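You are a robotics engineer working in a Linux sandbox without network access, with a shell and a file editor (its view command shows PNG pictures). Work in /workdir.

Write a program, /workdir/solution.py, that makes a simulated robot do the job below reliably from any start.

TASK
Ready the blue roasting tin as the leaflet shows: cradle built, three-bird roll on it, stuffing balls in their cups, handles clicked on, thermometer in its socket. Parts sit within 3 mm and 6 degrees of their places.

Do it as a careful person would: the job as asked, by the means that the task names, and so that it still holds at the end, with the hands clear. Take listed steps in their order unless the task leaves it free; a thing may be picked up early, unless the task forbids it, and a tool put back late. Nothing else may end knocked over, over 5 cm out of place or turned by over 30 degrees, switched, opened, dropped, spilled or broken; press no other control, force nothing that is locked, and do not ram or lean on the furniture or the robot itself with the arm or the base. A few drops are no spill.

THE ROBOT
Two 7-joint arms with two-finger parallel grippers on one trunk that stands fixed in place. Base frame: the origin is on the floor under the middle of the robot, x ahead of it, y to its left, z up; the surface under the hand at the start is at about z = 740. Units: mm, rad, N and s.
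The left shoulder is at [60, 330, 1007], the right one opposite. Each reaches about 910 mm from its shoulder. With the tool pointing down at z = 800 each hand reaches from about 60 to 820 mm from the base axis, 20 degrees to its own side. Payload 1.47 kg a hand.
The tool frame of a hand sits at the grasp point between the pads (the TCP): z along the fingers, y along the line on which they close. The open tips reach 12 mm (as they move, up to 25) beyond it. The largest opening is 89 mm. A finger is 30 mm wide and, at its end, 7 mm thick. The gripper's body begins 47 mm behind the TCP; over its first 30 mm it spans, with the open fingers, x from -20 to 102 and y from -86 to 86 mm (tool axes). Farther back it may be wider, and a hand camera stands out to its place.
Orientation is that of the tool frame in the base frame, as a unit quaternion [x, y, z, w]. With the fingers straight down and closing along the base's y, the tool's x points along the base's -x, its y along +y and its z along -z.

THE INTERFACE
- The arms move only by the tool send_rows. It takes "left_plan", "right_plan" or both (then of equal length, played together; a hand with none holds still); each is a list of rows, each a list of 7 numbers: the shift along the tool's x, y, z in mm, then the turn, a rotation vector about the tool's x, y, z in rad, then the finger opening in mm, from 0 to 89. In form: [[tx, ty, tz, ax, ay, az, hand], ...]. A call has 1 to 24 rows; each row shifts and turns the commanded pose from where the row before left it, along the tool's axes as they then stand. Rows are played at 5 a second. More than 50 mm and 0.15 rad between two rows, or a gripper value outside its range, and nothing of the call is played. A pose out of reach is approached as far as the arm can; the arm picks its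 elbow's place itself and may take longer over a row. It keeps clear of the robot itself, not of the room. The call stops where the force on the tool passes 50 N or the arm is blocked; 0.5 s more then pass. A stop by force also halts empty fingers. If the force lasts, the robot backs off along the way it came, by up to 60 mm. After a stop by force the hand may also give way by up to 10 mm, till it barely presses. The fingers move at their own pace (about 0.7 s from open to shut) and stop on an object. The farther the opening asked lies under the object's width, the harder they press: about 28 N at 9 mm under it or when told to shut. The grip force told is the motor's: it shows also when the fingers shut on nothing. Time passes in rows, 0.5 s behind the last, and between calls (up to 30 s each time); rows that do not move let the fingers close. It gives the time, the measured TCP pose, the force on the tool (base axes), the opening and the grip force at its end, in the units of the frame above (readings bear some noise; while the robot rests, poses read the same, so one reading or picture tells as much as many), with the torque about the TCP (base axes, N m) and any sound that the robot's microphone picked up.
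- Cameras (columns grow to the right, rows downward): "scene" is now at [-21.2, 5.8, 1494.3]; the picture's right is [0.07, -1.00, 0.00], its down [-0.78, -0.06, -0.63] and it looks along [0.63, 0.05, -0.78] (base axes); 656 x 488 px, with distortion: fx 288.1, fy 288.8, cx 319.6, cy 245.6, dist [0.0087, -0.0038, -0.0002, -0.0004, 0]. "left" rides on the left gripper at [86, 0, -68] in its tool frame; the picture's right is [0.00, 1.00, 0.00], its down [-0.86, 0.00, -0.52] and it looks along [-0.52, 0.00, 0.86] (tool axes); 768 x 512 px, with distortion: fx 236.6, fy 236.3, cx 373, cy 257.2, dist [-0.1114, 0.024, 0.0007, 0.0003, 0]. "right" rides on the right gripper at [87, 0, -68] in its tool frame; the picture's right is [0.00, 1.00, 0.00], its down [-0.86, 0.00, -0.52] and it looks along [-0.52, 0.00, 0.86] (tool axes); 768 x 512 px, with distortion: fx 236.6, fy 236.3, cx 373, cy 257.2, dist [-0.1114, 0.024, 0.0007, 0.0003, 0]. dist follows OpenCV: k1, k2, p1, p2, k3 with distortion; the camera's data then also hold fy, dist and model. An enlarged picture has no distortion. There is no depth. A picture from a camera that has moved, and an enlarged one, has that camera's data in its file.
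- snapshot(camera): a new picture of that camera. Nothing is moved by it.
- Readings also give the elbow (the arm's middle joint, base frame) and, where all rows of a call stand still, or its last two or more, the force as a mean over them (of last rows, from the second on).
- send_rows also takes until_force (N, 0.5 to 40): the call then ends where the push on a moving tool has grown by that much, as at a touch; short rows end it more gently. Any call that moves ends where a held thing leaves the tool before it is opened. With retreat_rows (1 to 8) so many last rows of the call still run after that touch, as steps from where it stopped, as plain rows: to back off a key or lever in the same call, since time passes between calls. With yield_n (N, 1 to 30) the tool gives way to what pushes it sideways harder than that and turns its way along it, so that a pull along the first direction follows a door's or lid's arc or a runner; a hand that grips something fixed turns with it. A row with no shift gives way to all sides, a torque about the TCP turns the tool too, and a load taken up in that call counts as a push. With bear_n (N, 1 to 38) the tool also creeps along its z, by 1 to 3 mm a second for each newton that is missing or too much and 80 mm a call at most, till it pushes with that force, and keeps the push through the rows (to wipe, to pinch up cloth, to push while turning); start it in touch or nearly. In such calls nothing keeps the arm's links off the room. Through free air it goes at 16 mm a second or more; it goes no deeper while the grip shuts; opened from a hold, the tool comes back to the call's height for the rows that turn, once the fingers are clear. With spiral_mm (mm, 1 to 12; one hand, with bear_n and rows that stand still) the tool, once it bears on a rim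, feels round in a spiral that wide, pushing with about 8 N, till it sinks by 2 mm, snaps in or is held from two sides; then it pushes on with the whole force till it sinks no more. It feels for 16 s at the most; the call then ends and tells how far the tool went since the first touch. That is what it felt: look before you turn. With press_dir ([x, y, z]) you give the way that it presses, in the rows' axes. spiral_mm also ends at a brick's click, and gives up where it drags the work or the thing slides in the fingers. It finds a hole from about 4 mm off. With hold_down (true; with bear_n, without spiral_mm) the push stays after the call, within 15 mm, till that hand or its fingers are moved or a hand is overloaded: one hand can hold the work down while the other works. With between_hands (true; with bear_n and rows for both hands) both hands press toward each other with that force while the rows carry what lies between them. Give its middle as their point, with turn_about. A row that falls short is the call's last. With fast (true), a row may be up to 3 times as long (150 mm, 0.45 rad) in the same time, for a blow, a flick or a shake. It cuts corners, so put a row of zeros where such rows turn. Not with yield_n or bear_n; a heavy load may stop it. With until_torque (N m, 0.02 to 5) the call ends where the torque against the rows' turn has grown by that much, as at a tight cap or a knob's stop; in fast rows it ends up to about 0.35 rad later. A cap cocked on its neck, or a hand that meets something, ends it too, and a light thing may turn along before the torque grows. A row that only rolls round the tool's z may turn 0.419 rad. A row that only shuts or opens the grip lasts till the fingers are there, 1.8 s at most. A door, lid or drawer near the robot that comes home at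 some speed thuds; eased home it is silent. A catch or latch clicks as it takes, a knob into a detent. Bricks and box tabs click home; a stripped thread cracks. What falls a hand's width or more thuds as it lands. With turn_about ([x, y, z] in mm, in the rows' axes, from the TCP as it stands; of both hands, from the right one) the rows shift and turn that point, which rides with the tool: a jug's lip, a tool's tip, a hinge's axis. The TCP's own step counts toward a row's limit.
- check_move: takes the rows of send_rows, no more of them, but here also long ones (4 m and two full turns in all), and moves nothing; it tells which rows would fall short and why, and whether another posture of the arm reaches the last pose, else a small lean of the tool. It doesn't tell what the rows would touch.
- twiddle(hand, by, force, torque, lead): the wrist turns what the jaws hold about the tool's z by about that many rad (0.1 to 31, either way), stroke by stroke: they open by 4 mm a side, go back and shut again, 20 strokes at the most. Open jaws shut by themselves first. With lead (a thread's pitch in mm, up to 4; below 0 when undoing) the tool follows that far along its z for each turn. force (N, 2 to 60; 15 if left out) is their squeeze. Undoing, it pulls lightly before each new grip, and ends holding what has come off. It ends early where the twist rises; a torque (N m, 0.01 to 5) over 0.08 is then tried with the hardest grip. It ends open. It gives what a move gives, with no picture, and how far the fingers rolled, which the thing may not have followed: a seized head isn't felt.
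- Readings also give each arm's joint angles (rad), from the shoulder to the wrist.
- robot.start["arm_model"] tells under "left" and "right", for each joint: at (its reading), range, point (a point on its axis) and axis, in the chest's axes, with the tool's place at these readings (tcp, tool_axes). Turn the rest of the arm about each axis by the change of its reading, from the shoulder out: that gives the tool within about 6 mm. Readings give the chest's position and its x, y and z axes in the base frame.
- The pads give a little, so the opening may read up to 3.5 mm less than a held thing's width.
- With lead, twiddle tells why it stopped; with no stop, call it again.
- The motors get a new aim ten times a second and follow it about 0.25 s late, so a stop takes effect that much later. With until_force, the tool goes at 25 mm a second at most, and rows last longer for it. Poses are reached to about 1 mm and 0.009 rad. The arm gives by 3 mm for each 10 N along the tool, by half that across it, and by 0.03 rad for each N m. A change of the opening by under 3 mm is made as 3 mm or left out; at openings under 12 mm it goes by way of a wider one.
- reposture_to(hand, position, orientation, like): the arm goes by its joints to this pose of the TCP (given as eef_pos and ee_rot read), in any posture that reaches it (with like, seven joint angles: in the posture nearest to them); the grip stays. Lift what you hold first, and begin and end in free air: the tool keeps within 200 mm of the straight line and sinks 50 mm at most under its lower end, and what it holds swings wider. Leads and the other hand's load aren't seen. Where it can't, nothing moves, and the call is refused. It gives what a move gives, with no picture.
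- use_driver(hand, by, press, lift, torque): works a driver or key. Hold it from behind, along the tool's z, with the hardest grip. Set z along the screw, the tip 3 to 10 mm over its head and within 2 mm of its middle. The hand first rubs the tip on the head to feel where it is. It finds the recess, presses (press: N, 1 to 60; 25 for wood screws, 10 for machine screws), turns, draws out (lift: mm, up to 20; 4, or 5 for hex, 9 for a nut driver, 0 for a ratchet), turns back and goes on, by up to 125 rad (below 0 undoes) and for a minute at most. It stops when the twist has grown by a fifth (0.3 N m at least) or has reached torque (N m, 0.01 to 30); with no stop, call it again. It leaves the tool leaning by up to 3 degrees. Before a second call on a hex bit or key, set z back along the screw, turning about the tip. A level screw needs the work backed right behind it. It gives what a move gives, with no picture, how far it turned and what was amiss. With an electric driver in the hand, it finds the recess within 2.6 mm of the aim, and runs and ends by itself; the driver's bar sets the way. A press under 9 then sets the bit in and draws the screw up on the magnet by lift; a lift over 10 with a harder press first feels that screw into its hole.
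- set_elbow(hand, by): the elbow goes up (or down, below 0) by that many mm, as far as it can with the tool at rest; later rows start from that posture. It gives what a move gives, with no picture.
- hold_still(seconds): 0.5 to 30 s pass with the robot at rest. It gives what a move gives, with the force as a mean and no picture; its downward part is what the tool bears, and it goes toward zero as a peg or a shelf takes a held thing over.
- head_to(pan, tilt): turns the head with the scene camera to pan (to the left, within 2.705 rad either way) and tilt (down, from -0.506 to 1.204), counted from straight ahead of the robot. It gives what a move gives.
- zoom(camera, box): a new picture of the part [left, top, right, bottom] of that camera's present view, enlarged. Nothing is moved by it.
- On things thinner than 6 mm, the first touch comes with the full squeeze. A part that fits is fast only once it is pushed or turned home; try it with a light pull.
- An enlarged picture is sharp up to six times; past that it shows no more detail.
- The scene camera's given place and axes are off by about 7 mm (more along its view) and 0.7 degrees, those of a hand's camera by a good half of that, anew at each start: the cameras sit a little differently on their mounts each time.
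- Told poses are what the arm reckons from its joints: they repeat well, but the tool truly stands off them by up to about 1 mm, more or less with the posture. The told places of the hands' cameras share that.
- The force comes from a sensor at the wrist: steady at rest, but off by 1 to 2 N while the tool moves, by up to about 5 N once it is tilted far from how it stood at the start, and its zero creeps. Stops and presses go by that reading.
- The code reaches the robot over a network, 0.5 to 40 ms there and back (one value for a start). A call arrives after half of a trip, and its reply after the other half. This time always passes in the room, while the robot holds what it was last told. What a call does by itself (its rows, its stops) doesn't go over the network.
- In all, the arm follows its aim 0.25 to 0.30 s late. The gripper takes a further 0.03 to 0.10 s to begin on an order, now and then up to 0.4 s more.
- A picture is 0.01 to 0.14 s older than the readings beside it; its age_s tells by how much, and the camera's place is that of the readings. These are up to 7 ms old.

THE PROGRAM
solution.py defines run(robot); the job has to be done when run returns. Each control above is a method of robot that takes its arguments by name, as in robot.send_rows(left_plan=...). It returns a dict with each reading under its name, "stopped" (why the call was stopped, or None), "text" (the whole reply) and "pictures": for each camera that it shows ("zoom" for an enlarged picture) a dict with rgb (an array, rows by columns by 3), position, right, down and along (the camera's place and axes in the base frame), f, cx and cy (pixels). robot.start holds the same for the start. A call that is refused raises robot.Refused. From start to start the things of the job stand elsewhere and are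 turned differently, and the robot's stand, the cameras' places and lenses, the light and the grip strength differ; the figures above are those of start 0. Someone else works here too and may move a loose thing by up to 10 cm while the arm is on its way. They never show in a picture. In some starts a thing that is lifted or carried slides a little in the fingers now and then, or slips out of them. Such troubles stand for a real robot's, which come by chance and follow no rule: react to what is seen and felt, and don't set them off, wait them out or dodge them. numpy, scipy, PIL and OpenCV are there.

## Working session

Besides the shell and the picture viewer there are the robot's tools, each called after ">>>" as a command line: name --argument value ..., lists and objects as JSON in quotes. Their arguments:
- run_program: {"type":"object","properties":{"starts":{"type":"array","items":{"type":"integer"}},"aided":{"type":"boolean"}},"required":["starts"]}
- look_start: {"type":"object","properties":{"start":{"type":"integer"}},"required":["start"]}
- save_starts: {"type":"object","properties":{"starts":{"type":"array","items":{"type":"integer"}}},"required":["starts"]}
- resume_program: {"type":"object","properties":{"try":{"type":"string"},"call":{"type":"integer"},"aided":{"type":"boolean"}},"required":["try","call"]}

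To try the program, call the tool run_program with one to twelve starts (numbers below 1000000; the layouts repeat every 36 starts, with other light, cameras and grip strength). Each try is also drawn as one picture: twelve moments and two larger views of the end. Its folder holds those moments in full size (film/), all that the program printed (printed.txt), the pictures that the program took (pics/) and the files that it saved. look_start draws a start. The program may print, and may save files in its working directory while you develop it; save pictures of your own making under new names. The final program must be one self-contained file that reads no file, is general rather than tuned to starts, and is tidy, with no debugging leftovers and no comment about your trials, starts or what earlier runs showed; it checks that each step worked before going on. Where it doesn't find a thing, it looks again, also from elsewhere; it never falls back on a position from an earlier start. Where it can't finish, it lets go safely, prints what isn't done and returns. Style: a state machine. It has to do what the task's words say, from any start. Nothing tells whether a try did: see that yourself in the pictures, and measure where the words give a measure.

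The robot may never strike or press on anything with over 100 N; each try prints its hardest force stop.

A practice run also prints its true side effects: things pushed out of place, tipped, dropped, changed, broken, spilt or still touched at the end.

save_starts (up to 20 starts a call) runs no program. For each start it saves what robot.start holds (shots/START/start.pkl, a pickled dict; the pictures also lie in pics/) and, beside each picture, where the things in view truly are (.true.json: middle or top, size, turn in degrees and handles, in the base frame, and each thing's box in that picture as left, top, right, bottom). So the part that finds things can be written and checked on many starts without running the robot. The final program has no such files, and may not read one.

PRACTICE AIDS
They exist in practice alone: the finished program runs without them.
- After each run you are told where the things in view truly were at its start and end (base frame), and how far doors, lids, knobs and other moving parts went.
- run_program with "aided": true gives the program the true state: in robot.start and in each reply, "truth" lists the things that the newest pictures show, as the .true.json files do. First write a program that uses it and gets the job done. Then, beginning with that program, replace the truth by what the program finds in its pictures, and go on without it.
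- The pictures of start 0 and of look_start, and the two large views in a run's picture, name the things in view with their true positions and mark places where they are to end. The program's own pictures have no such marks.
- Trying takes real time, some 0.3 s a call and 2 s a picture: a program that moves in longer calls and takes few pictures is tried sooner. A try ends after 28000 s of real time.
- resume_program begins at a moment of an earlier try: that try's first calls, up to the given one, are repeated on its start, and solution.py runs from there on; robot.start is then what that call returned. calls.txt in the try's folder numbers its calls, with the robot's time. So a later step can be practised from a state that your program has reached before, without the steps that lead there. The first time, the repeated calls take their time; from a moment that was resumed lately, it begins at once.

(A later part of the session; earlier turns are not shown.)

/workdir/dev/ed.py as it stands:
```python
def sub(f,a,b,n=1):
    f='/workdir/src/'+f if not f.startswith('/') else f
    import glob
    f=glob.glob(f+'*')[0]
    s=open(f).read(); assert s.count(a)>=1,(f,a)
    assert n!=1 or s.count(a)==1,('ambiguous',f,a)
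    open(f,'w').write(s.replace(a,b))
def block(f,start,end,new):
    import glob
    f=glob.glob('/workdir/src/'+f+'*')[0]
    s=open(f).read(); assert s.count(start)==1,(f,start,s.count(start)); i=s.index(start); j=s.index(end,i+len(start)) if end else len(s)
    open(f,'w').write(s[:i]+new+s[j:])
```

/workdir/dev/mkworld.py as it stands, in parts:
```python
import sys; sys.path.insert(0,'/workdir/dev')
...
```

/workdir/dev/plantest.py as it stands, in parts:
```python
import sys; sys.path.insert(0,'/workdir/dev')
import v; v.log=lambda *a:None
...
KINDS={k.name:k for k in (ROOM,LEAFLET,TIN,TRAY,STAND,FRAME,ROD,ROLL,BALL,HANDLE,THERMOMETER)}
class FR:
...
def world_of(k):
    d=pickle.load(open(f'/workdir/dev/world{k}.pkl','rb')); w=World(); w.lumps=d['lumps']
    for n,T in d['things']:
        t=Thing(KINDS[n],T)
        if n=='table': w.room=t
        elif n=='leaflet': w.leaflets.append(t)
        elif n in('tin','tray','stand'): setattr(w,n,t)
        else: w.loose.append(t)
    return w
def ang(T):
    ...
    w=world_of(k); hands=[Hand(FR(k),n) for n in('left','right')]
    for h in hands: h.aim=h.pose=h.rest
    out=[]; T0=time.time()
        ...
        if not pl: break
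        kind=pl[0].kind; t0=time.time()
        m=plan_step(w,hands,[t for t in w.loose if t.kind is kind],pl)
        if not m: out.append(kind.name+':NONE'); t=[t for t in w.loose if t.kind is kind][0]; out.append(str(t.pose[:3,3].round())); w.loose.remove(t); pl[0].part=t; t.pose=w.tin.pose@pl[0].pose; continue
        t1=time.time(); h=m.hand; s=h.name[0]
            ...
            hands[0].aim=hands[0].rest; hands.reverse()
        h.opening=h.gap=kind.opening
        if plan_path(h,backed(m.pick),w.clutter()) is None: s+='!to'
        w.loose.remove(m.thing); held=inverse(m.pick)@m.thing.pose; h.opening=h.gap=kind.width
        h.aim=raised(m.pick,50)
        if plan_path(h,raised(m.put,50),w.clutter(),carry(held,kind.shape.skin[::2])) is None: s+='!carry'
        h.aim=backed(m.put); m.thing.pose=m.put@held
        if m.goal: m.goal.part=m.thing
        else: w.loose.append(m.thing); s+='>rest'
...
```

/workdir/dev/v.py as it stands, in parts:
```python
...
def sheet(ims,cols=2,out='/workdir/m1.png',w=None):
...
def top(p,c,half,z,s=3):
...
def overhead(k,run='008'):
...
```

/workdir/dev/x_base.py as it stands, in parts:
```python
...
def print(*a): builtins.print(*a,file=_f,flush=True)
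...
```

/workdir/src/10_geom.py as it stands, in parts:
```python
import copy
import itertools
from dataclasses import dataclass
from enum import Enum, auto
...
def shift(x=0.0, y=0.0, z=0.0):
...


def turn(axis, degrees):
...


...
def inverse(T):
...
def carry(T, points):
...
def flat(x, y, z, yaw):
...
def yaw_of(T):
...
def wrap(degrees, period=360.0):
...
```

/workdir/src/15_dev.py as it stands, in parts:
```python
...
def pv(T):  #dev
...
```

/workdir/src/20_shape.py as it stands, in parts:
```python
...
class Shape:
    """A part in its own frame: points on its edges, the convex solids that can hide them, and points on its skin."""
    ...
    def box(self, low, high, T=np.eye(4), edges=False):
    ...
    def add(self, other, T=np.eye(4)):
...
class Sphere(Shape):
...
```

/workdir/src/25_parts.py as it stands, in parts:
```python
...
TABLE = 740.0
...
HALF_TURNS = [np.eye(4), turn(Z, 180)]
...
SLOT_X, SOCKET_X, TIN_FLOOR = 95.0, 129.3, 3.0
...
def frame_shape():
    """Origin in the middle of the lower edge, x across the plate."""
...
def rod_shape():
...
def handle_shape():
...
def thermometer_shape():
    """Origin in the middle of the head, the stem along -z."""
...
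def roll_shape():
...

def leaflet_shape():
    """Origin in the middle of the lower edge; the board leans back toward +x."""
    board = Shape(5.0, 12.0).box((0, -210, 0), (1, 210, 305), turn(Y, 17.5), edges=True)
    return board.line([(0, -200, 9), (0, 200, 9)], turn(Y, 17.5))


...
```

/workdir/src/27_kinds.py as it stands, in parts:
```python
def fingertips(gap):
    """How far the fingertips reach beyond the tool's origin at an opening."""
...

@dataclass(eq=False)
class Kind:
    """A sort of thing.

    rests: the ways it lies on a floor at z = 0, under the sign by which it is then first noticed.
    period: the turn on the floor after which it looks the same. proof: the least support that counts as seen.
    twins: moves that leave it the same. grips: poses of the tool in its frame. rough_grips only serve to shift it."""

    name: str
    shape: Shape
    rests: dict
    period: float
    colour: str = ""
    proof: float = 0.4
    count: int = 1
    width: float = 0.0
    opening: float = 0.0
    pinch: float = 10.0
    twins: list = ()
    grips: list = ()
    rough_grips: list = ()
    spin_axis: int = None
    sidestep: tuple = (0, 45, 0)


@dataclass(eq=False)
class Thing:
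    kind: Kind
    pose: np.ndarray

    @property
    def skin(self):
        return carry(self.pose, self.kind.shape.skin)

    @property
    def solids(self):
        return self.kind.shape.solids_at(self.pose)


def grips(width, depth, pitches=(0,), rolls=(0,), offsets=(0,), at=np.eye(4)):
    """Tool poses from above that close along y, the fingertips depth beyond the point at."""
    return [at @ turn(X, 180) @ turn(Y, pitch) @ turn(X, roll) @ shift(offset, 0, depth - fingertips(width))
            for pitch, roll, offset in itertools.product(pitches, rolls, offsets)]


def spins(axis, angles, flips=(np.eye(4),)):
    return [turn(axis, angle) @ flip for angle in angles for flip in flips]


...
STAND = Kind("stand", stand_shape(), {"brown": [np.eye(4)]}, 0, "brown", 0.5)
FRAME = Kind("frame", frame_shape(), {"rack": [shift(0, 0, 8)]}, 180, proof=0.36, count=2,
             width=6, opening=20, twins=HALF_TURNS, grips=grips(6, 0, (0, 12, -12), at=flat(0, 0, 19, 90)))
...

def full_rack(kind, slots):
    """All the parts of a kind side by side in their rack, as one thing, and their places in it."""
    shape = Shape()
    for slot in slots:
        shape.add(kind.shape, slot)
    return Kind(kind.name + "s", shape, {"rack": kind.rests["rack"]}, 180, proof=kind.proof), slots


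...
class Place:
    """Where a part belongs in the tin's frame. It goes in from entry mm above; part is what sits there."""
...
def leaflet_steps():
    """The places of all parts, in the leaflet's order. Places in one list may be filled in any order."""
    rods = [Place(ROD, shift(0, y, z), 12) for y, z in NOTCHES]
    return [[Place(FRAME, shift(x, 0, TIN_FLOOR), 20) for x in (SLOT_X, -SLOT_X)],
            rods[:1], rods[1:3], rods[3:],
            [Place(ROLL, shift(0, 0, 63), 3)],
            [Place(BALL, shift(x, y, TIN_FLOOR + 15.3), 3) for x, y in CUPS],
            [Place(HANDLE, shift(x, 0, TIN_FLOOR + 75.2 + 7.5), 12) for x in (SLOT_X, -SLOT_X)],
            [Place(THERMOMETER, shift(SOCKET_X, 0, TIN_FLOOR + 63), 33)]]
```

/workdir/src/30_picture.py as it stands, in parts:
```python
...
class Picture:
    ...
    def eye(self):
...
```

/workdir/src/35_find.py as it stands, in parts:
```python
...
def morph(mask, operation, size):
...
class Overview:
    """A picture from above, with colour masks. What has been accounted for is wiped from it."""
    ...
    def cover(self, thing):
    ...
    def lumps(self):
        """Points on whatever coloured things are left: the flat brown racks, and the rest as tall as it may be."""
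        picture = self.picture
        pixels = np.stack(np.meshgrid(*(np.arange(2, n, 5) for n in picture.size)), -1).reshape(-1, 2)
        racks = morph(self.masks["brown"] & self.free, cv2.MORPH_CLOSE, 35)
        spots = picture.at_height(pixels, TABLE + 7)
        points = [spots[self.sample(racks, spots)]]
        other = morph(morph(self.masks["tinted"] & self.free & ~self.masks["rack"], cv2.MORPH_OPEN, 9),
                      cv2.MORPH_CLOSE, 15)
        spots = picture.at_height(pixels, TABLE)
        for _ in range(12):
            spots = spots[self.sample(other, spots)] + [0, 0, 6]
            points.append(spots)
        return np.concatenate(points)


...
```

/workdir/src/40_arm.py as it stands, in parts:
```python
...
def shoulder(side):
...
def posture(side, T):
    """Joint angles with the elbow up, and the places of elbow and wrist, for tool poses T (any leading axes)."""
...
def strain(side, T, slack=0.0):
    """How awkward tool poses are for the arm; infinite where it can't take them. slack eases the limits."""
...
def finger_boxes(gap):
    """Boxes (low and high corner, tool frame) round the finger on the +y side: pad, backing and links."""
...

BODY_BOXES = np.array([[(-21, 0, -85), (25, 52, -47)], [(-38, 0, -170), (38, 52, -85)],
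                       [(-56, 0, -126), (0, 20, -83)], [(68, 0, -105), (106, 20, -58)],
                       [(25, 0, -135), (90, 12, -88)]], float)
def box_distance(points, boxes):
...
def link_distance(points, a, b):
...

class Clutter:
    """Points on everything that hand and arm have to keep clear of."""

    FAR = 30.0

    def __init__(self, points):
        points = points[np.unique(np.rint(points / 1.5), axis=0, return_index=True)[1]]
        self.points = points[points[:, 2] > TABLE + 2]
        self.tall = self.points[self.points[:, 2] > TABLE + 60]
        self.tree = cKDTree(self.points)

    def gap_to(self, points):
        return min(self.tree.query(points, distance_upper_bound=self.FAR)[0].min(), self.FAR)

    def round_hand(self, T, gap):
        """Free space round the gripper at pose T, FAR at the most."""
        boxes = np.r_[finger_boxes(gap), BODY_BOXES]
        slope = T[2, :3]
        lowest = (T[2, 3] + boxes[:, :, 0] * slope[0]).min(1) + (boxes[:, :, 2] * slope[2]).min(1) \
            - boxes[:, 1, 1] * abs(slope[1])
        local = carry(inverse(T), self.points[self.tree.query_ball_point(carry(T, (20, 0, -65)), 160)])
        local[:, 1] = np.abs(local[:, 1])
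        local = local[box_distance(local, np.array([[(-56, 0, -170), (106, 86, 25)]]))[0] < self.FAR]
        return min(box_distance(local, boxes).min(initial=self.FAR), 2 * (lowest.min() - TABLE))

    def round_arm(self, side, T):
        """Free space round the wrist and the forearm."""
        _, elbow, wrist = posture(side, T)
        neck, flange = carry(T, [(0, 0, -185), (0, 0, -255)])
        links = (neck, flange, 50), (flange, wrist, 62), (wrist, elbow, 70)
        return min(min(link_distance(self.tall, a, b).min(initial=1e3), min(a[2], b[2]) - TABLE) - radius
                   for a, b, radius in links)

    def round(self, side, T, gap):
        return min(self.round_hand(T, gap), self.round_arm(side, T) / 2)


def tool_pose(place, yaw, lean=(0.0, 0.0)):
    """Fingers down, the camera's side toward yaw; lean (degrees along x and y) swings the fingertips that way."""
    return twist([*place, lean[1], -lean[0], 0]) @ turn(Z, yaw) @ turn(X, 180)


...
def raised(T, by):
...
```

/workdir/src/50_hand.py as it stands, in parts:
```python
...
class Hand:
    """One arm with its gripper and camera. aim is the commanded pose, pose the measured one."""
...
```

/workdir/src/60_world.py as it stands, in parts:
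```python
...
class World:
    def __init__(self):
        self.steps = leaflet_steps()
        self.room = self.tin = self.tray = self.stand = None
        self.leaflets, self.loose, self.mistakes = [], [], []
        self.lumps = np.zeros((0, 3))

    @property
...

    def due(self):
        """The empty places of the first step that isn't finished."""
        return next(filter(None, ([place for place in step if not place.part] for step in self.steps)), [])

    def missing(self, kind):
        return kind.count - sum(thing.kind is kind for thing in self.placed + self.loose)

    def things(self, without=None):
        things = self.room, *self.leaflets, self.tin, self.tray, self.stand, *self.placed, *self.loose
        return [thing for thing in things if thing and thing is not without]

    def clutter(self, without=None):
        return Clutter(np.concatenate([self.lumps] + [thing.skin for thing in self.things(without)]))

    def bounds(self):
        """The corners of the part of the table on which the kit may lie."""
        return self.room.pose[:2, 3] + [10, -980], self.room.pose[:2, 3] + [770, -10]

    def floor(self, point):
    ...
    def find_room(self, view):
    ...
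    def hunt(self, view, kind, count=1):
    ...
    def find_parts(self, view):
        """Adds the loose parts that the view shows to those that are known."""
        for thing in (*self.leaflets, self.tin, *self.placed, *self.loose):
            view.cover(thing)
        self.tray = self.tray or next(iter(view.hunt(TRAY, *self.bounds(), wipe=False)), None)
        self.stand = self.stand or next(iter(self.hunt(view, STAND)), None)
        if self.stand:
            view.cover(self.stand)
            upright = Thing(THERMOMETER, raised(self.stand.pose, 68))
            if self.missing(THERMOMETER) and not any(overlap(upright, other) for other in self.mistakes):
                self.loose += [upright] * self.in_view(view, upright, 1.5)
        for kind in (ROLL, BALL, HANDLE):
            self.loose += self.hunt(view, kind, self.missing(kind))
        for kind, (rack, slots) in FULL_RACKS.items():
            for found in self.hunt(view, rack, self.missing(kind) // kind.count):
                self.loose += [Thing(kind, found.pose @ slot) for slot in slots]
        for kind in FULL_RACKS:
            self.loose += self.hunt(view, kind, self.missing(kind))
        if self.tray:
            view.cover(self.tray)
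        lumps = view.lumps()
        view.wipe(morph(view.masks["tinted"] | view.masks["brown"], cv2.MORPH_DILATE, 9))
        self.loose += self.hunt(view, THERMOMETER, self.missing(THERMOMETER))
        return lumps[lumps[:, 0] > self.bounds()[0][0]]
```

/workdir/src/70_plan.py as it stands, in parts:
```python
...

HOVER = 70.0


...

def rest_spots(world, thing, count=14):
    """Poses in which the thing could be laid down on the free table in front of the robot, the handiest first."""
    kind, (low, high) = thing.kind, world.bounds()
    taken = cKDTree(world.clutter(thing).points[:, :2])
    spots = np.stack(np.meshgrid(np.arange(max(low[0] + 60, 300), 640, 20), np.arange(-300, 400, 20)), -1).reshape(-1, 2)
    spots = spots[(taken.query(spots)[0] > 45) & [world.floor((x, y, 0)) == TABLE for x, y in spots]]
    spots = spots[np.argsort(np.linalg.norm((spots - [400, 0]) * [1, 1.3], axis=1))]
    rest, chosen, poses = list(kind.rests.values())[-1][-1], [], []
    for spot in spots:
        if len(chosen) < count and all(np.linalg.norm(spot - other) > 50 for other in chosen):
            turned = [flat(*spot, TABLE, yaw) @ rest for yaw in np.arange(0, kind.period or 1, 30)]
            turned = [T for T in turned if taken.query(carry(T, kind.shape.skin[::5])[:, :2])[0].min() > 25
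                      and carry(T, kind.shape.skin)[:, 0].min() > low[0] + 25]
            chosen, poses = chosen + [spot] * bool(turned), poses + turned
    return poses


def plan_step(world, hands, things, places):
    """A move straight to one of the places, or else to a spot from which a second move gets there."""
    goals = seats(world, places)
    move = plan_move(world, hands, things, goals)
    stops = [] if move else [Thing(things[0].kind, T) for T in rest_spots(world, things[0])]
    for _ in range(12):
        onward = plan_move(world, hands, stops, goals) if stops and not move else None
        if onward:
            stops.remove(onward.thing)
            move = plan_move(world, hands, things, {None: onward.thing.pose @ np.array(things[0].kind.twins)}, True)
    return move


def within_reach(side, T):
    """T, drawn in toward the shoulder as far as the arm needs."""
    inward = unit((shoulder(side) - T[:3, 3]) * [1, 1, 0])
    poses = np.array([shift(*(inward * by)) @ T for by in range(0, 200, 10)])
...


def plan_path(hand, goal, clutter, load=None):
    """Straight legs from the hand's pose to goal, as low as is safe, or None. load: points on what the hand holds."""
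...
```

```bash
cd /workdir && python3 - <<'EOF'
import sys; sys.path.insert(0,'/workdir/dev')
from ed import *
block('27','@dataclass(eq=False)\nclass Kind:','@dataclass(eq=False)\nclass Thing:','''@dataclass(eq=False)
class Grip:
    """A pose of the tool in a thing's frame, and how wide the thing is there. A rough grip only serves to shift it."""

    pose: np.ndarray
    width: float
    cost: float
    rough: bool


@dataclass(eq=False)
class Kind:
    """A sort of thing.

    rests: the ways it lies on a floor at z = 0, under the sign by which it is then first noticed.
    period: the turn on the floor after which it looks the same. proof: the least support that counts as seen.
    twins: moves that leave it the same. The fingers come wider than a grip's width by margin, squeeze by pinch and
    let go by slack. sidestep leads from one close look at it to the next (tool axes)."""

    name: str
    shape: Shape
    rests: dict
    period: float
    colour: str = ""
    proof: float = 0.4
    count: int = 1
    twins: list = ()
    grips: list = ()
    margin: float = 10.0
    pinch: float = 10.0
    slack: float = 10.0
    spin_axis: int = None
    sidestep: tuple = (0, 45, 0)


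''')
block('27','def grips(','def spins(','''def grips(width, depth, pitches=(0,), rolls=(0,), offsets=(0,), at=np.eye(4), cost=0.0, rough=False):
    """Grips from above that close along y, the fingertips depth beyond the point at."""
    return [Grip(at @ turn(X, 180) @ turn(Y, pitch) @ turn(X, roll) @ shift(offset, 0, depth - fingertips(width)),
                 width, cost + 0.03 * abs(offset) + 0.01 * abs(roll), rough)
            for pitch, roll, offset in itertools.product(pitches, rolls, offsets)]


''')
block('27','FRAME = Kind(','def full_rack','''FRAME = Kind("frame", frame_shape(), {"rack": [shift(0, 0, 8)]}, 180, proof=0.36, count=2, twins=HALF_TURNS,
             grips=grips(6, 0, (0, 8, 16, -8, -16), at=flat(0, 0, 19, 90)), margin=14, slack=14)
ROD = Kind("rod", rod_shape(), {"rack": [shift(0, 0, 19.5)], "lines": [shift(0, 0, 6)]}, 180, proof=0.28, count=5,
           twins=spins(X, range(-30, 31, 5), HALF_TURNS), grips=grips(7, 4, (0, 10, -10, 20, -20)),
           margin=9, slack=9, spin_axis=0)
ROLL = Kind("roll", roll_shape(), {"meat": [shift(0, 0, 28.3)]}, 180, "meat", 0.3,
            twins=spins(X, range(-20, 21, 5), HALF_TURNS), grips=grips(57, 8, (0, 10, -10, 20, -20)),
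            margin=15, pinch=3, slack=8, spin_axis=0)
BALL = Kind("ball", Sphere(15.5), {"crust": [shift(0, 0, 15.3)]}, 0, "crust", 0.45, count=8,
            twins=spins(Z, range(0, 360, 15)),
            grips=grips(31, 5, (0, 4, 7, 10, 16, 23, 30, -10), (0, 8, -8), (0, 4, -4))
            + grips(31, 3.5, (0, 4, 7, 10, 20), (15, -15), (0, 4), cost=0.5) + grips(31, 5, (38, 45), rough=True),
            margin=11, pinch=2, slack=6, sidestep=(-70, 0, 0))
HANDLE = Kind("handle", handle_shape(), {"red": [shift(0, 0, 7.5)]}, 180, "red", count=2, twins=HALF_TURNS,
              grips=grips(18, 0, (0, 10, -10, 20, -20))
              + grips(18, 0, (0, 20, -20), (10, -10, 15, -15, 20, -20), rough=True), slack=1.5)
THERMOMETER = Kind("thermometer", thermometer_shape(),
                   {"corners": [shift(0, 0, 19.4) @ turn(Y, 90), shift(0, 0, 20.5) @ turn(Y, 74.7)]}, 360, proof=0.28,
                   twins=spins(Z, range(0, 360, 10)),
                   grips=grips(39, 6, (0, 10, 20, 30))
                   + grips(39, 7, (-22, -30, -38, -45, -52), offsets=(0, 6), cost=0.5)
                   + grips(39, 7, (36, 42, 48), offsets=(0, -6, 6), cost=0.5)
                   + grips(39, 5, (60, -60, 75, -75, 90, -90, 105, -105, 120, -120), rough=True)
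                   + grips(13, -7, (0, 20, -20), at=turn(X, 90), rough=True),
                   margin=11, slack=5, spin_axis=2)


''')
sub('27','[Place(HANDLE, shift(x, 0, TIN_FLOOR + 75.2 + 7.5), 12)','[Place(HANDLE, flat(x, 0, TIN_FLOOR + 75.2 + 7.5, 90), 12)')
sub('40','[(-21, 0, -85), (25, 52, -47)]','[(-20, 0, -85), (25, 52, -47)]')
block('40','class Clutter:','def tool_pose','''class Clutter:
    """Points on everything that hand and arm have to keep clear of."""

    FAR = 30.0

    def __init__(self, points):
        points = points[np.unique(np.rint(points / 1.5) @ [1e8, 1e4, 1], return_index=True)[1]]
        self.points = points[points[:, 2] > TABLE + 2]
        self.tall = self.points[self.points[:, 2] > TABLE + 60]
        self.tree = cKDTree(self.points)
        self.patches = {}

    def gap_to(self, points):
        return min(self.tree.query(points, distance_upper_bound=self.FAR)[0].min(), self.FAR)

    def near(self, point):
        cell = tuple(np.rint(point / 30) * 30)
        if cell not in self.patches:
            self.patches[cell] = self.points[self.tree.query_ball_point(cell, 185)]
        return self.patches[cell]

    def round_hand(self, T, gap, most=FAR):
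        """Free space round the gripper at pose T."""
        boxes = np.r_[finger_boxes(gap), BODY_BOXES]
        slope = T[2, :3]
        lowest = ((T[2, 3] + boxes[:, :, 0] * slope[0]).min(1) + (boxes[:, :, 2] * slope[2]).min(1)
                  - boxes[:, 1, 1] * abs(slope[1]))
        x, y, z = local = T[:3, :3].T @ (self.near(carry(T, (20, 0, -65))) - T[:3, 3]).T
        np.abs(y, out=y)
        half = np.where(z > -47 + most, 15, np.where(x > 0, 106, 56))
        local = local[:, (z < 25 + most) & (np.abs(x) < half + most) & (y < min(gap / 2 + 52, 86) + most)]
        return min(box_distance(local.T, boxes).min(initial=most), 2 * (lowest.min() - TABLE))

    def round_arm(self, side, T):
        """Free space round the wrist and the forearm."""
        _, elbow, wrist = posture(side, T)
        neck, flange = carry(T, [(0, 0, -185), (0, 0, -255)])
        links = (neck, flange, 50), (flange, wrist, 62), (wrist, elbow, 70)
        return min(min(link_distance(self.tall, a, b).min(initial=1e3), min(a[2], b[2]) - TABLE) - radius
                   for a, b, radius in links)

    def round(self, side, T, gap, most=FAR):
        return min(self.round_hand(T, gap, most), self.round_arm(side, T) / 2)


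''')
block('70','@dataclass(eq=False)\nclass Move:','def rest_spots','''@dataclass(eq=False)
class Move:
    """One hand takes a thing with the tool at pick, and lets go of it with the tool at put.

    place is None where the thing is only shifted."""

    hand: Hand
    thing: Thing
    grip: Grip
    pick: np.ndarray
    put: np.ndarray
    place: Place = None


def backed(T, by=HOVER):
    return T @ shift(0, 0, -by)


class Options:
    """Tool poses for one end of a move, by grip, site and twin. The room round one is checked once it is a favourite."""

    def __init__(self, hand, holds, sites, clutter_at, spread):
        self.side, self.holds, self.clutter_at, self.spread = hand.side, holds, clutter_at, spread
        self.poses = poses = sites @ np.array([grip.pose for grip in holds])[:, None, None]
        lean = np.degrees(np.arccos(np.clip(-poses[..., 2, 2], -1, 1)))
        self.costs = np.where(lean < 62, 0.03 * lean, np.inf)
        for variants in (poses, backed(poses), raised(poses, 50)):
            able = np.isfinite(self.costs)
            self.costs[able] += strain(hand.side, variants[able]) / 3
        self.checked = np.zeros(self.costs.shape, bool)

    def best(self):
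        return self.costs.reshape(len(self.costs), -1).min(1)

    def favourite(self, k):
        return (k, *np.unravel_index(self.costs[k].argmin(), self.costs.shape[1:]))

    def settled(self, k):
        """Whether the favourite with grip k has been checked before; checks it otherwise."""
        index = self.favourite(k)
        if self.checked[index]:
            return True
        T, clutter, shut, room = self.poses[index], self.clutter_at(index[1]), self.holds[k].width, 12.0
        wide = shut + self.spread
        for pose, gap in ((T, wide), (T, shut), (backed(T, 20), wide), (backed(T), wide), (raised(T, 20), shut),
                          (raised(T, 50), shut)):
            room = clutter.round_hand(pose, gap, room) if room > LEAST_ROOM else room
        for pose in (T, backed(T), raised(T, 50)):
            room = min(room, clutter.round_arm(self.side, pose) / 2) if room > LEAST_ROOM else room
        self.costs[index] += 4 / room - 4 / 12 if room > LEAST_ROOM else np.inf
        self.checked[index] = True
        return False


def plan_move(world, hands, things, goals, rough=False):
    """The easiest way to take one of the things to one of the goal poses, or None. The first hand is preferred."""
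    kind = things[0].kind
    holds = [grip for grip in kind.grips if rough or not grip.rough]
    starts = np.array([thing.pose for thing in things])[:, None] @ np.array(kind.twins)
    round_thing = functools.cache(lambda k: world.clutter(things[k]))
    round_goal = world.clutter(things[0] if len(things) == 1 else None)
    choices = [(hand, Options(hand, holds, starts, round_thing, kind.margin),
                Options(hand, holds, np.array(goals)[None], lambda _: round_goal, kind.slack)) for hand in hands]
    extras = np.add.outer(0.7 * np.arange(len(hands)), [grip.cost for grip in holds])
    while True:
        totals = np.array([picks.best() + puts.best() for _, picks, puts in choices]) + extras
        choice, k = np.unravel_index(totals.argmin(), totals.shape)
        if np.isinf(totals[choice, k]):
            return None
        hand, picks, puts = choices[choice]
        if puts.settled(k) and picks.settled(k):
            pick, put = picks.favourite(k), puts.favourite(k)
            return Move(hand, things[pick[1]], holds[k], picks.poses[pick], puts.poses[put])


def seats(world, place):
    """All the poses in which a part may be let go of at its place."""
    twins = place.kind.twins
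    if place.kind is BALL:
        twins = spins(Z, (0, 8, -8), HALF_TURNS)
        twins = [turn(Z, 90) @ T for T in twins]
    if place.kind is THERMOMETER:
        twins = [raised(T, 18) for T in twins]
    return world.tin.pose @ place.pose @ np.array(twins)


''')
block('70','def plan_step','def within_reach','''def plan_step(world, hands, things, place):
    """A move straight to the place, or else to a spot from which a second move gets there."""
    kind, goals = place.kind, seats(world, place)
    move = plan_move(world, hands, things, goals)
    if move:
        move.place = place
        return move
    stops = [Thing(kind, T) for T in rest_spots(world, things[0])]
    for _ in range(6):
        onward = plan_move(world, world.hands, stops, goals) if stops else None
        if not onward:
            return None
        move = plan_move(world, hands, things, onward.thing.pose @ np.array(kind.twins), rough=True)
        if move:
            return move
        stops.remove(onward.thing)
    return None


''')
sub('70','HOVER = 70.0\n','HOVER, LEAST_ROOM = 70.0, 0.6\n')
sub('10','import itertools\n','import functools\nimport itertools\n')
sub('60','def __init__(self):\n        self.steps = leaflet_steps()','def __init__(self, hands=()):\n        self.hands, self.steps = hands, leaflet_steps()')
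block('60','    def due(self):','    def missing','''    def due(self):
        """The next place to fill: of the empty ones in the first unfinished step, the hardest to reach."""
        def distance(place):
            return min(np.linalg.norm((self.tin.pose @ place.pose)[:3, 3] - shoulder(side)) for side in (1, -1))

        empty = ([place for place in step if not place.part] for step in self.steps)
        return max(next(filter(None, empty), []), key=distance, default=None)

''')
sub('60','''    def clutter(self, without=None):
        return Clutter(np.concatenate([self.lumps] + [thing.skin for thing in self.things(without)]))
''','''    def clutter(self, without=None):
        things = self.things(without)
        state = (len(self.lumps), *(thing.pose.tobytes() for thing in things))
        if state != self.cached[0]:
            self.cached = state, Clutter(np.concatenate([self.lumps] + [thing.skin for thing in things]))
        return self.cached[1]
''')
sub('60','        self.lumps = np.zeros((0, 3))\n','        self.lumps, self.cached = np.zeros((0, 3)), (None, None)\n')
f='/workdir/dev/plantest.py'
sub(f,"for h in hands: h.aim=h.pose=h.rest","w.hands=list(hands)\n    for h in hands: h.aim=h.pose=h.rest")
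sub(f,"kind=pl[0].kind","kind=pl.kind")
sub(f,"pl[0].part=t; t.pose=w.tin.pose@pl[0].pose","pl.part=t; t.pose=w.tin.pose@pl.pose")
sub(f,"h.gap=kind.opening","h.gap=m.grip.width+kind.margin"); sub(f,"h.gap=kind.width","h.gap=m.grip.width")
sub(f,"if m.goal: m.goal.part=m.thing","if m.place: m.place.part=m.thing")
EOF
python3 dev/plantest.py 0 v
```

```text
frame l ( 570  269 791 y  -5 l 8) ( 662  -35 786 y   0 l 8) 0.1 0.1
frame l ( 578  316 792 y  -5 l 0) ( 665  155 787 y   0 l 0) 0.0 0.1
rod l ( 743  372 780 y -95 l 0) ( 665   60 789 y -90 l 0) 0.1 0.1
rod l ( 711  375 780 y -95 l 0) ( 686   60 800 y -90 l 0) 0.1 0.1
rod l ( 773  370 780 y -95 l 5) ( 644   60 800 y -90 l 0) 0.1 0.2
rod l ( 803  367 780 y -95 l10) ( 705   60 806 y -90 l 5) 0.2 0.2
rod l ( 832  364 779 y -95 l20) ( 623   60 806 y -90 l 0) 0.3 0.2
roll r ( 733 -250 786 y  90 l 0) ( 664   60 816 y  90 l 5) 0.1 0.2
ball l ( 435 -268 774 y -60 l10) ( 743   27 777 y   0 l10) 0.5 0.2
ball r!carry ( 603 -285 779 y  15 l 9) ( 749  -41 778 y  -8 l 9) 0.5 0.6
ball l ( 457 -187 775 y -60 l 7) ( 748   93 778 y   0 l 7) 0.3 0.3
ball l ( 475  -69 775 y -45 l 4) ( 749  159 778 y   0 l 4) 0.3 0.2
ball r ( 511 -314 775 y   0 l 0) ( 579   27 778 y   0 l 0) 0.5 0.2
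ball r ( 621 -168 779 y  90 l 0) ( 579  -39 778 y   0 l 0) 0.3 0.2
ball r ( 587 -339 779 y   0 l 0) ( 579   93 778 y   0 l 0) 0.5 0.2
ball r ( 842 -222 775 y  15 l23) ( 575  158 778 y   8 l23) 0.1 0.2
handle l ( 588  370 772 y   2 l10) ( 661  -35 850 y   0 l10) 0.0 0.2
handle l>rest ( 507  418 772 y  16 l15) ( 370 -103 772 y -60 l15) 0.2 0.1
handle l ( 376 -100 772 y -60 l 0) ( 665  155 851 y   0 l 0) 0.0 0.1
thermometer l>rest ( 813   99 787 y  -1 l30) ( 368 -104 791 y -60 l15) 2.4 0.2
thermometer r ( 385  -95 774 y  30 l39) ( 665  -79 838 y  90 l36) 0.3 0.3
0 11 l l l l l l l r l r!carry l l r r r r l l>rest l l>rest r
```

```bash
cd /workdir && python3 - <<'EOF'
import sys; sys.path.insert(0,'/workdir/dev')
from ed import *
block('40','def strain','def finger_boxes','''def strain(side, T, slack=0.0):
    """How awkward tool poses are for the arm; infinite where it can't take them. slack eases the limits."""
    joints = posture(side, T)[0]
    inward, q = joints[..., 0], np.moveaxis(np.abs(joints), -1, 0)
    able = ((inward < 1.3 + slack) & (q[3] > 0.66 - slack) & (q[3] < 2.9) & (q[4] < 1.9 + slack)
            & (q[5] > 0.3 - slack) & (q[5] < 2.6) & (q[6] < 2.75 + slack))
    cost = (2.5 * (inward - 0.6).clip(0) + 6 * (0.95 - q[3]).clip(0) + 0.3 * q[4] + 3 * (0.6 - q[5]).clip(0)
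            + 0.1 * q[6] + 2 * (q[6] - 1.9).clip(0))
    return np.where(able, cost, np.inf)


''')
EOF
python3 dev/plantest.py 0 1 3 4 5 > /tmp/o1 & python3 dev/plantest.py 6 7 8 9 10; wait; cat /tmp/o1
```

```text
6 18 l l l!carry l!to l!carry l l r r!carry l l l l r r r l>rest l handle:NONE [500. 513. 747.] l>rest r
7 12 l l l l l l l l l l l l l l r r l l>rest l l>rest r
8 11 l l l!carry l l!carry l l r r r!carry l l r r r r l l>rest l r
9 15 l l l!to l l!carry l!to!carry l r r r r l l r r r l handle:NONE [551. 467. 748.] r>rest l
10 10 l l l l l l l r r r l r r r r r!to!carry l handle:NONE [355. 492. 748.] l
0 12 l l l l l l l r l r!carry l l r r r r l l>rest l l>rest r
1 13 l l l l l l l l l l l l l l l r l l!carry>rest l l>rest l
3 16 l l l l l l l l l l l l l r r r l>rest l handle:NONE [393. 563. 748.] l>rest r
4 18 l l l!carry l l!carry l l r r r l l l r l r l handle:NONE [446. 424. 747.] l>rest r
5 16 l l l l l l l r r r r l r r r r l>rest l handle:NONE [448. 448. 748.] l>rest l
```

```bash
cd /workdir && cat > /tmp/t2.py <<'EOF'
import sys; sys.path.insert(0,'/workdir/dev')
from plantest import *
for k,xy in ((4,(446,424)),(6,(500,513)),(9,(551,467)),(10,(355,492)),(5,(448,448))):
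    w=world_of(k); hands=[Hand(FR(k),n) for n in('left','right')]; w.hands=hands
    w.loose=[t for t in w.loose if t.kind is HANDLE]
    t=min(w.loose,key=lambda t:np.linalg.norm(t.pose[:2,3]-xy)); w.loose=[t]; c=w.clutter(t)
    print(k,pv(t.pose),'wall',w.room.pose[:2,3],len(rest_spots(w,t)))
    rows=[]
    for g in HANDLE.grips:
        for tw in HANDLE.twins:
            T=t.pose@tw@g.pose
            r=[c.round_hand(T,28),c.round_hand(backed(T),28),c.round_hand(raised(T,50),18)]+[c.round_arm(1,p) for p in (T,backed(T),raised(T,50))]
            if np.isfinite(strain(1,T)): rows.append((min(r),ang(T),np.round(r)))
    for r in sorted(rows,key=lambda r:-r[0])[:2]: print('   ',r[1:])
EOF
python3 /tmp/t2.py
```

```text
4 (446.2 423.8 747.5 yaw 171.6 z 0.000 0.000 1.000) wall [171.75 524.06] 49
    ('( 445  415 771 y  -8 l20)', array([-0., 30., 30., 16., 73., 45.]))
    ('( 445  415 771 y 172 l20)', array([-0., 30., 30., 16., 73., 45.]))
6 (500.4 513.2 747.5 yaw 165.6 z 0.000 0.000 1.000) wall [228.67 565.41] 57
    ('( 506  503 770 y -18 l28)', array([-8., 16., -3., 13., 49., 21.]))
    ('( 507  505 770 y -17 l25)', array([ -5.,   0., -12.,   1.,  28.,   5.]))
9 (551.1 467.3 747.5 yaw -0.2 z 0.000 0.000 1.000) wall [231.14 515.49] 31
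    ('( 559  459 770 y  -4 l28)', array([ -8.,   4., -12.,  -0.,  26.,   3.]))
    ('( 551  459 771 y  -0 l20)', array([  1.,   4., -13., -18.,  28.,   2.]))
10 (354.9 491.9 747.5 yaw 10.6 z 0.000 0.000 1.000) wall [183.   555.98] 45
    ('( 357  484 771 y-169 l20)', array([ 1., 13., -4., -4., 42., 17.]))
    ('( 357  484 771 y  11 l20)', array([ 1., 13., -4., -4., 42., 17.]))
5 (448.4 447.8 747.5 yaw 0.0 z 0.000 0.000 1.000) wall [184.38 512.23] 60
    ('( 456  439 770 y  -4 l28)', array([-8., 19.,  2.,  9., 42., 18.]))
    ('( 448  439 771 y   0 l20)', array([  1.,  19.,   2., -10.,  44.,  18.]))
```

```bash
cd /workdir && rm -f m1.png && cat > /tmp/t3.py <<'EOF'
import sys; sys.path.insert(0,'/workdir/dev')
from plantest import *
ims=[]
for k in (0,8,5):
    view=Overview(overhead(k)); w=World(); w.find_room(view)
    for kind in (FRAME,ROD):
        t=w.hunt(view,FULL_RACKS[kind][0])[0]; T=t.pose.copy(); T[2,3]=740
        if abs(wrap(yaw_of(T)-90))>90: T=T@turn(Z,180)
        if kind is FRAME and abs(wrap(yaw_of(T)+90))>90: T=T@turn(Z,180)
        if kind is ROD and abs(wrap(yaw_of(T)+90))>90: T=T@turn(Z,180)
        p=view.whole; p.rgb=(255*(p.rgb/255.)**0.75).astype(np.uint8) if kind is FRAME else p.rgb
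        ims.append(top(p,T,(110,110),8,2.5))
sheet([ims[i] for i in (0,2,4,1,3,5)],3)
EOF
python3 /tmp/t3.py
```

```text
(no output)
```

View /workdir/m1.png

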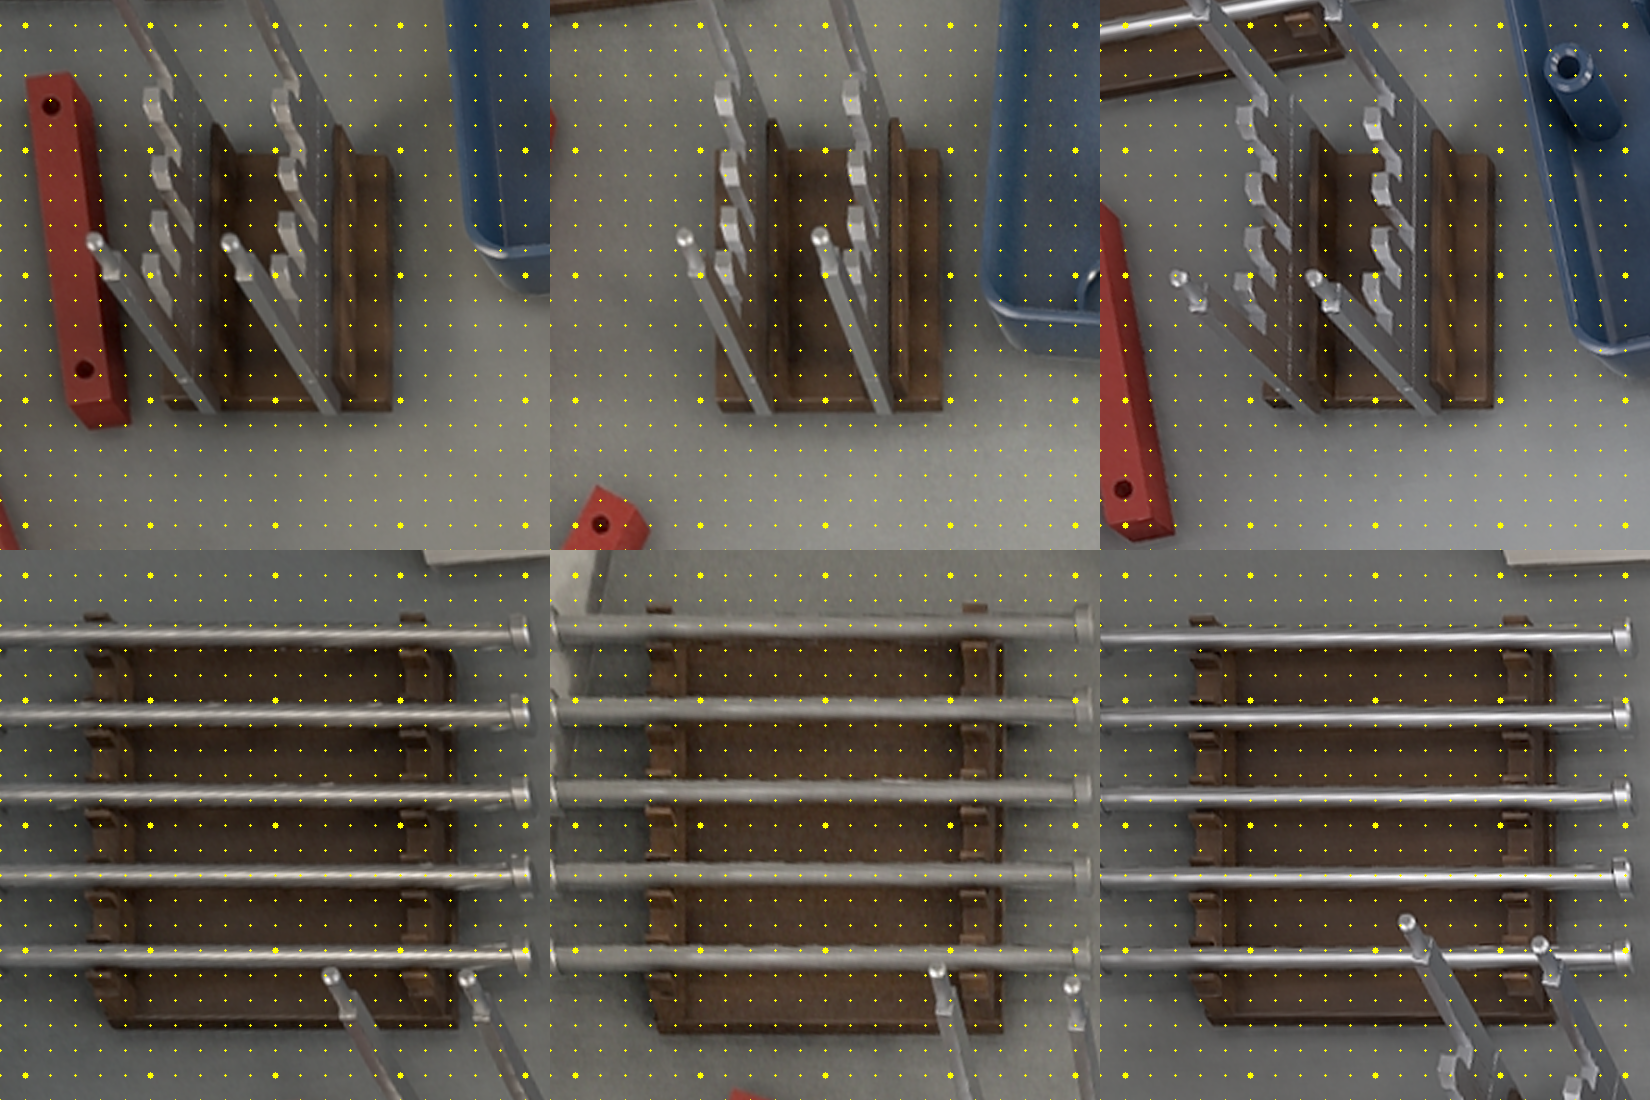

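```bash
cd /workdir && python3 - <<'EOF'
import sys; sys.path.insert(0,'/workdir/dev')
from ed import *
sub('25','def leaflet_shape():','''def rack_shape(half, rail, height):
    """A plate with two rails along y."""
    s = Shape(4.0).box((-half[0], -half[1], 0), (*half, 7.5), edges=True)
    for k in (1, -1):
        s.box((k * rail[0], -half[1], 7), (k * rail[1], half[1], height))
    return s


def leaflet_shape():''')
block('27','def full_rack','@dataclass(eq=False)\nclass Place','''class Rack:
    """The rack in which all the parts of a kind lie side by side: its own kind, their kind as one row, their slots."""

    def __init__(self, kind, shape, slots):
        self.kind, row = Kind("rack", shape, {}, 180), Shape()
        self.slots = [slot @ kind.rests["rack"][0] for slot in slots]
        for slot in self.slots:
            row.add(kind.shape, slot)
        self.row = Kind(kind.name + "s", row, {"rack": [np.eye(4)]}, 180, proof=kind.proof)


RACKS = {FRAME: Rack(FRAME, rack_shape((45, 50), (17, 31), 21), [shift(x) for x in (-24, 24)]),
         ROD: Rack(ROD, rack_shape((70, 77), (55, 65), 24), [shift(0, y) for y in range(-64, 65, 32)])}


''')
block('60','        for kind, (rack, slots) in FULL_RACKS.items():','        if self.tray:\n            view.cover','''        for kind, rack in RACKS.items():
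            for row in self.hunt(view, rack.row, self.missing(kind) // kind.count):
                self.racks[kind] = Thing(rack.kind, row.pose)
                self.loose += [Thing(kind, row.pose @ slot) for slot in rack.slots]
        for kind in RACKS:
            self.loose += self.hunt(view, kind, self.missing(kind))
''')
sub('60','''        if self.tray:
            view.cover(self.tray)
''','''        for thing in filter(None, (self.tray, *self.racks.values())):
            view.cover(thing)
''')
sub('60','self.leaflets, self.loose, self.mistakes = [], [], []','self.leaflets, self.racks, self.loose, self.mistakes = [], {}, [], []')
sub('60','things = self.room, *self.leaflets, self.tin, self.tray, self.stand, *self.placed, *self.loose','things = self.room, *self.leaflets, *self.racks.values(), self.tin, self.tray, self.stand, *self.placed, *self.loose')
sub('35','racks = morph(self.masks["brown"] & self.free, cv2.MORPH_CLOSE, 35)','racks = morph(self.masks["brown"] & self.free, cv2.MORPH_OPEN, 13)')
sub('70','''    place is None where the thing is only shifted."""
''','''    place is None where the thing is only shifted, and grip too where it is dragged by the open fingers."""
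''')
block('70','def plan_step','def within_reach','''def plan_relay(world, hands, things, goals):
    """A move to a spot from which a second move reaches one of the goals."""
    kind = things[0].kind
    stops = [Thing(kind, T) for T in rest_spots(world, things[0])]
    for _ in range(4):
        onward = plan_move(world, world.hands, stops, goals) if stops else None
        if not onward:
            return None
        move = plan_move(world, hands, things, onward.thing.pose @ np.array(kind.twins), rough=True)
        if move:
            return move
        stops.remove(onward.thing)
    return None


def plan_drag(world, hands, thing, goals):
    """A move that hooks the open fingers behind a handle and draws it out to where it can be gripped."""
    clutter = world.clutter(thing)
    for distance, twin, hand, lean in itertools.product((60, 45, 30), HALF_TURNS, hands, (15, 22, 30, 38)):
        toward = thing.pose @ twin @ turn(Z, 90)
        pick = (toward @ shift(-12 - 11 * np.tan(np.radians(lean)), 0, -3.5) @ turn(X, 180) @ turn(Y, -lean)
                @ shift(-15, 0, -fingertips(HOOK_OPENING)))
        slides = [shift(*toward[:3, 0] * by) for by in np.linspace(0, distance, 5)]
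        poses = [slide @ T for slide in slides[::2] for T in (pick, backed(pick))]
        if (np.isfinite(strain(hand.side, np.array(poses))).all()
                and all(clutter.gap_to(carry(slide, thing.skin)) > 5 for slide in slides[1:])
                and all(clutter.round(hand.side, T, HOOK_OPENING) > 2 for T in poses)):
            before, thing.pose = thing.pose, slides[-1] @ thing.pose
            onward = plan_move(world, world.hands, [thing], goals) or plan_relay(world, world.hands, [thing], goals)
            thing.pose = before
            if onward:
                return Move(hand, thing, None, pick, slides[-1] @ pick)
    return None


def plan_step(world, hands, things, place):
    """A move straight to the place, or else one that makes such a move possible."""
    goals = seats(world, place)
    move = plan_move(world, hands, things, goals)
    if move:
        move.place = place
    move = move or plan_relay(world, hands, things, goals)
    for thing in things if place.kind is HANDLE else ():
        move = move or plan_drag(world, hands, thing, goals)
    return move


''')
sub('70','HOVER, LEAST_ROOM = 70.0, 0.6','HOVER, LEAST_ROOM, HOOK_OPENING = 70.0, 0.6, 60.0')
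f='/workdir/dev/plantest.py'
sub(f,"        elif n in('tin'","        elif n=='rack': k=(FRAME,ROD)[len(w.racks)]; t.kind=RACKS[k].kind; w.racks[k]=t\n        elif n in('tin'")
sub(f,"t=Thing(KINDS[n],T)","t=Thing(KINDS.get(n),T)")
sub(f,"        h.opening=h.gap=m.grip.width+kind.margin","""        if not m.grip:
            h.opening=h.gap=60; s+='!to'*(plan_path(h,backed(m.pick),w.clutter()) is None); h.aim=backed(m.put); m.thing.pose=m.put@inverse(m.pick)@m.thing.pose; out.append(s+'>drag'); continue
        h.opening=h.gap=m.grip.width+kind.margin""")
sub(f,"s+='!to'\n","s+='!to'+ang(h.aim)+ang(backed(m.pick))\n")
sub(f,"s+='!carry'","s+='!carry'+ang(h.aim)+ang(raised(m.put,50))")
EOF
(python3 dev/mkworld.py 0 1 3 4 >/dev/null;python3 dev/mkworld.py 5 >/dev/null; python3 dev/plantest.py 0 1 3 4 5) > /tmp/o1 & python3 dev/mkworld.py 6 7 8 9 >/dev/null; python3 dev/mkworld.py 10 > /dev/null; python3 dev/plantest.py 6 7 8 9 10; wait; cat /tmp/o1
```

```text
6 18 l l l!carry( 662  388 830 y  93 l 0)( 615  110 839 y -90 l 0) l l!to( 636  110 870 y -90 l 0)( 726  391 850 y  93 l 0)!carry( 726  391 830 y  93 l 0)( 594  110 850 y -90 l 0) l!to( 594  110 870 y -90 l 0)( 750  392 850 y  93 l 5) l r r!carry( 584 -177 829 y  15 l 4)( 700   12 828 y   0 l 4) l l l l r r r l>rest l handle:NONE [500. 513. 747.] l>rest r
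7 12 l l l l l l l l l l l l l l r r l l>rest l l>rest r
8 10 l l l!carry( 740  403 830 y -79 l10)( 615   56 839 y -90 l10) l l!carry( 709  396 830 y -79 l10)( 590   56 849 y -89 l14) l l r r r!carry( 602 -321 829 y   0 l 0)( 696  -39 828 y  -0 l 0) l l r r r r l l>rest l r
9 14 l l l!to( 473  154 857 y   9 l 0)( 656  339 850 y  86 l 0) l!to( 488   60 859 y -81 l 0)( 688  337 850 y  86 l 0) l!carry( 720  335 830 y  86 l 0)( 467   57 850 y -81 l 0) l!carry( 752  333 830 y  86 l 0)( 535   68 855 y -81 l15) l r r r r l l r r r l handle:NONE [551. 467. 748.] r>rest l
10 10 l l l l l l l r r r l r r r r r!to( 475  164 848 y 100 l 0)( 784 -121 841 y  15 l16)!carry( 803 -116 824 y  15 l16)( 409  158 827 y -80 l16) l l>drag l>rest l l
0 12 l l l l l l l r l r!carry( 603 -285 829 y  15 l 9)( 749  -41 828 y  -8 l 9) l l r r r r l l>rest l l>rest r
1 12 l l l l l l l l l l l l l l l r l l!carry( 506  521 822 y  10 l15)( 626   80 822 y  90 l15)>rest l l>rest l
3 15 l l l l l l l l l l l l l r r r l>rest l l>drag l>rest l l>rest r
4 15 l l l!carry( 587  345 830 y  88 l 0)( 565   60 839 y -91 l 0) l l!carry( 651  342 830 y  88 l 0)( 544   60 850 y -91 l 0) l l r r r l l l r l r l l>rest l l>rest r
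5 15 l l l l l l l r r r r l r r r r l>rest l handle:NONE [448. 448. 748.] l>rest l
```

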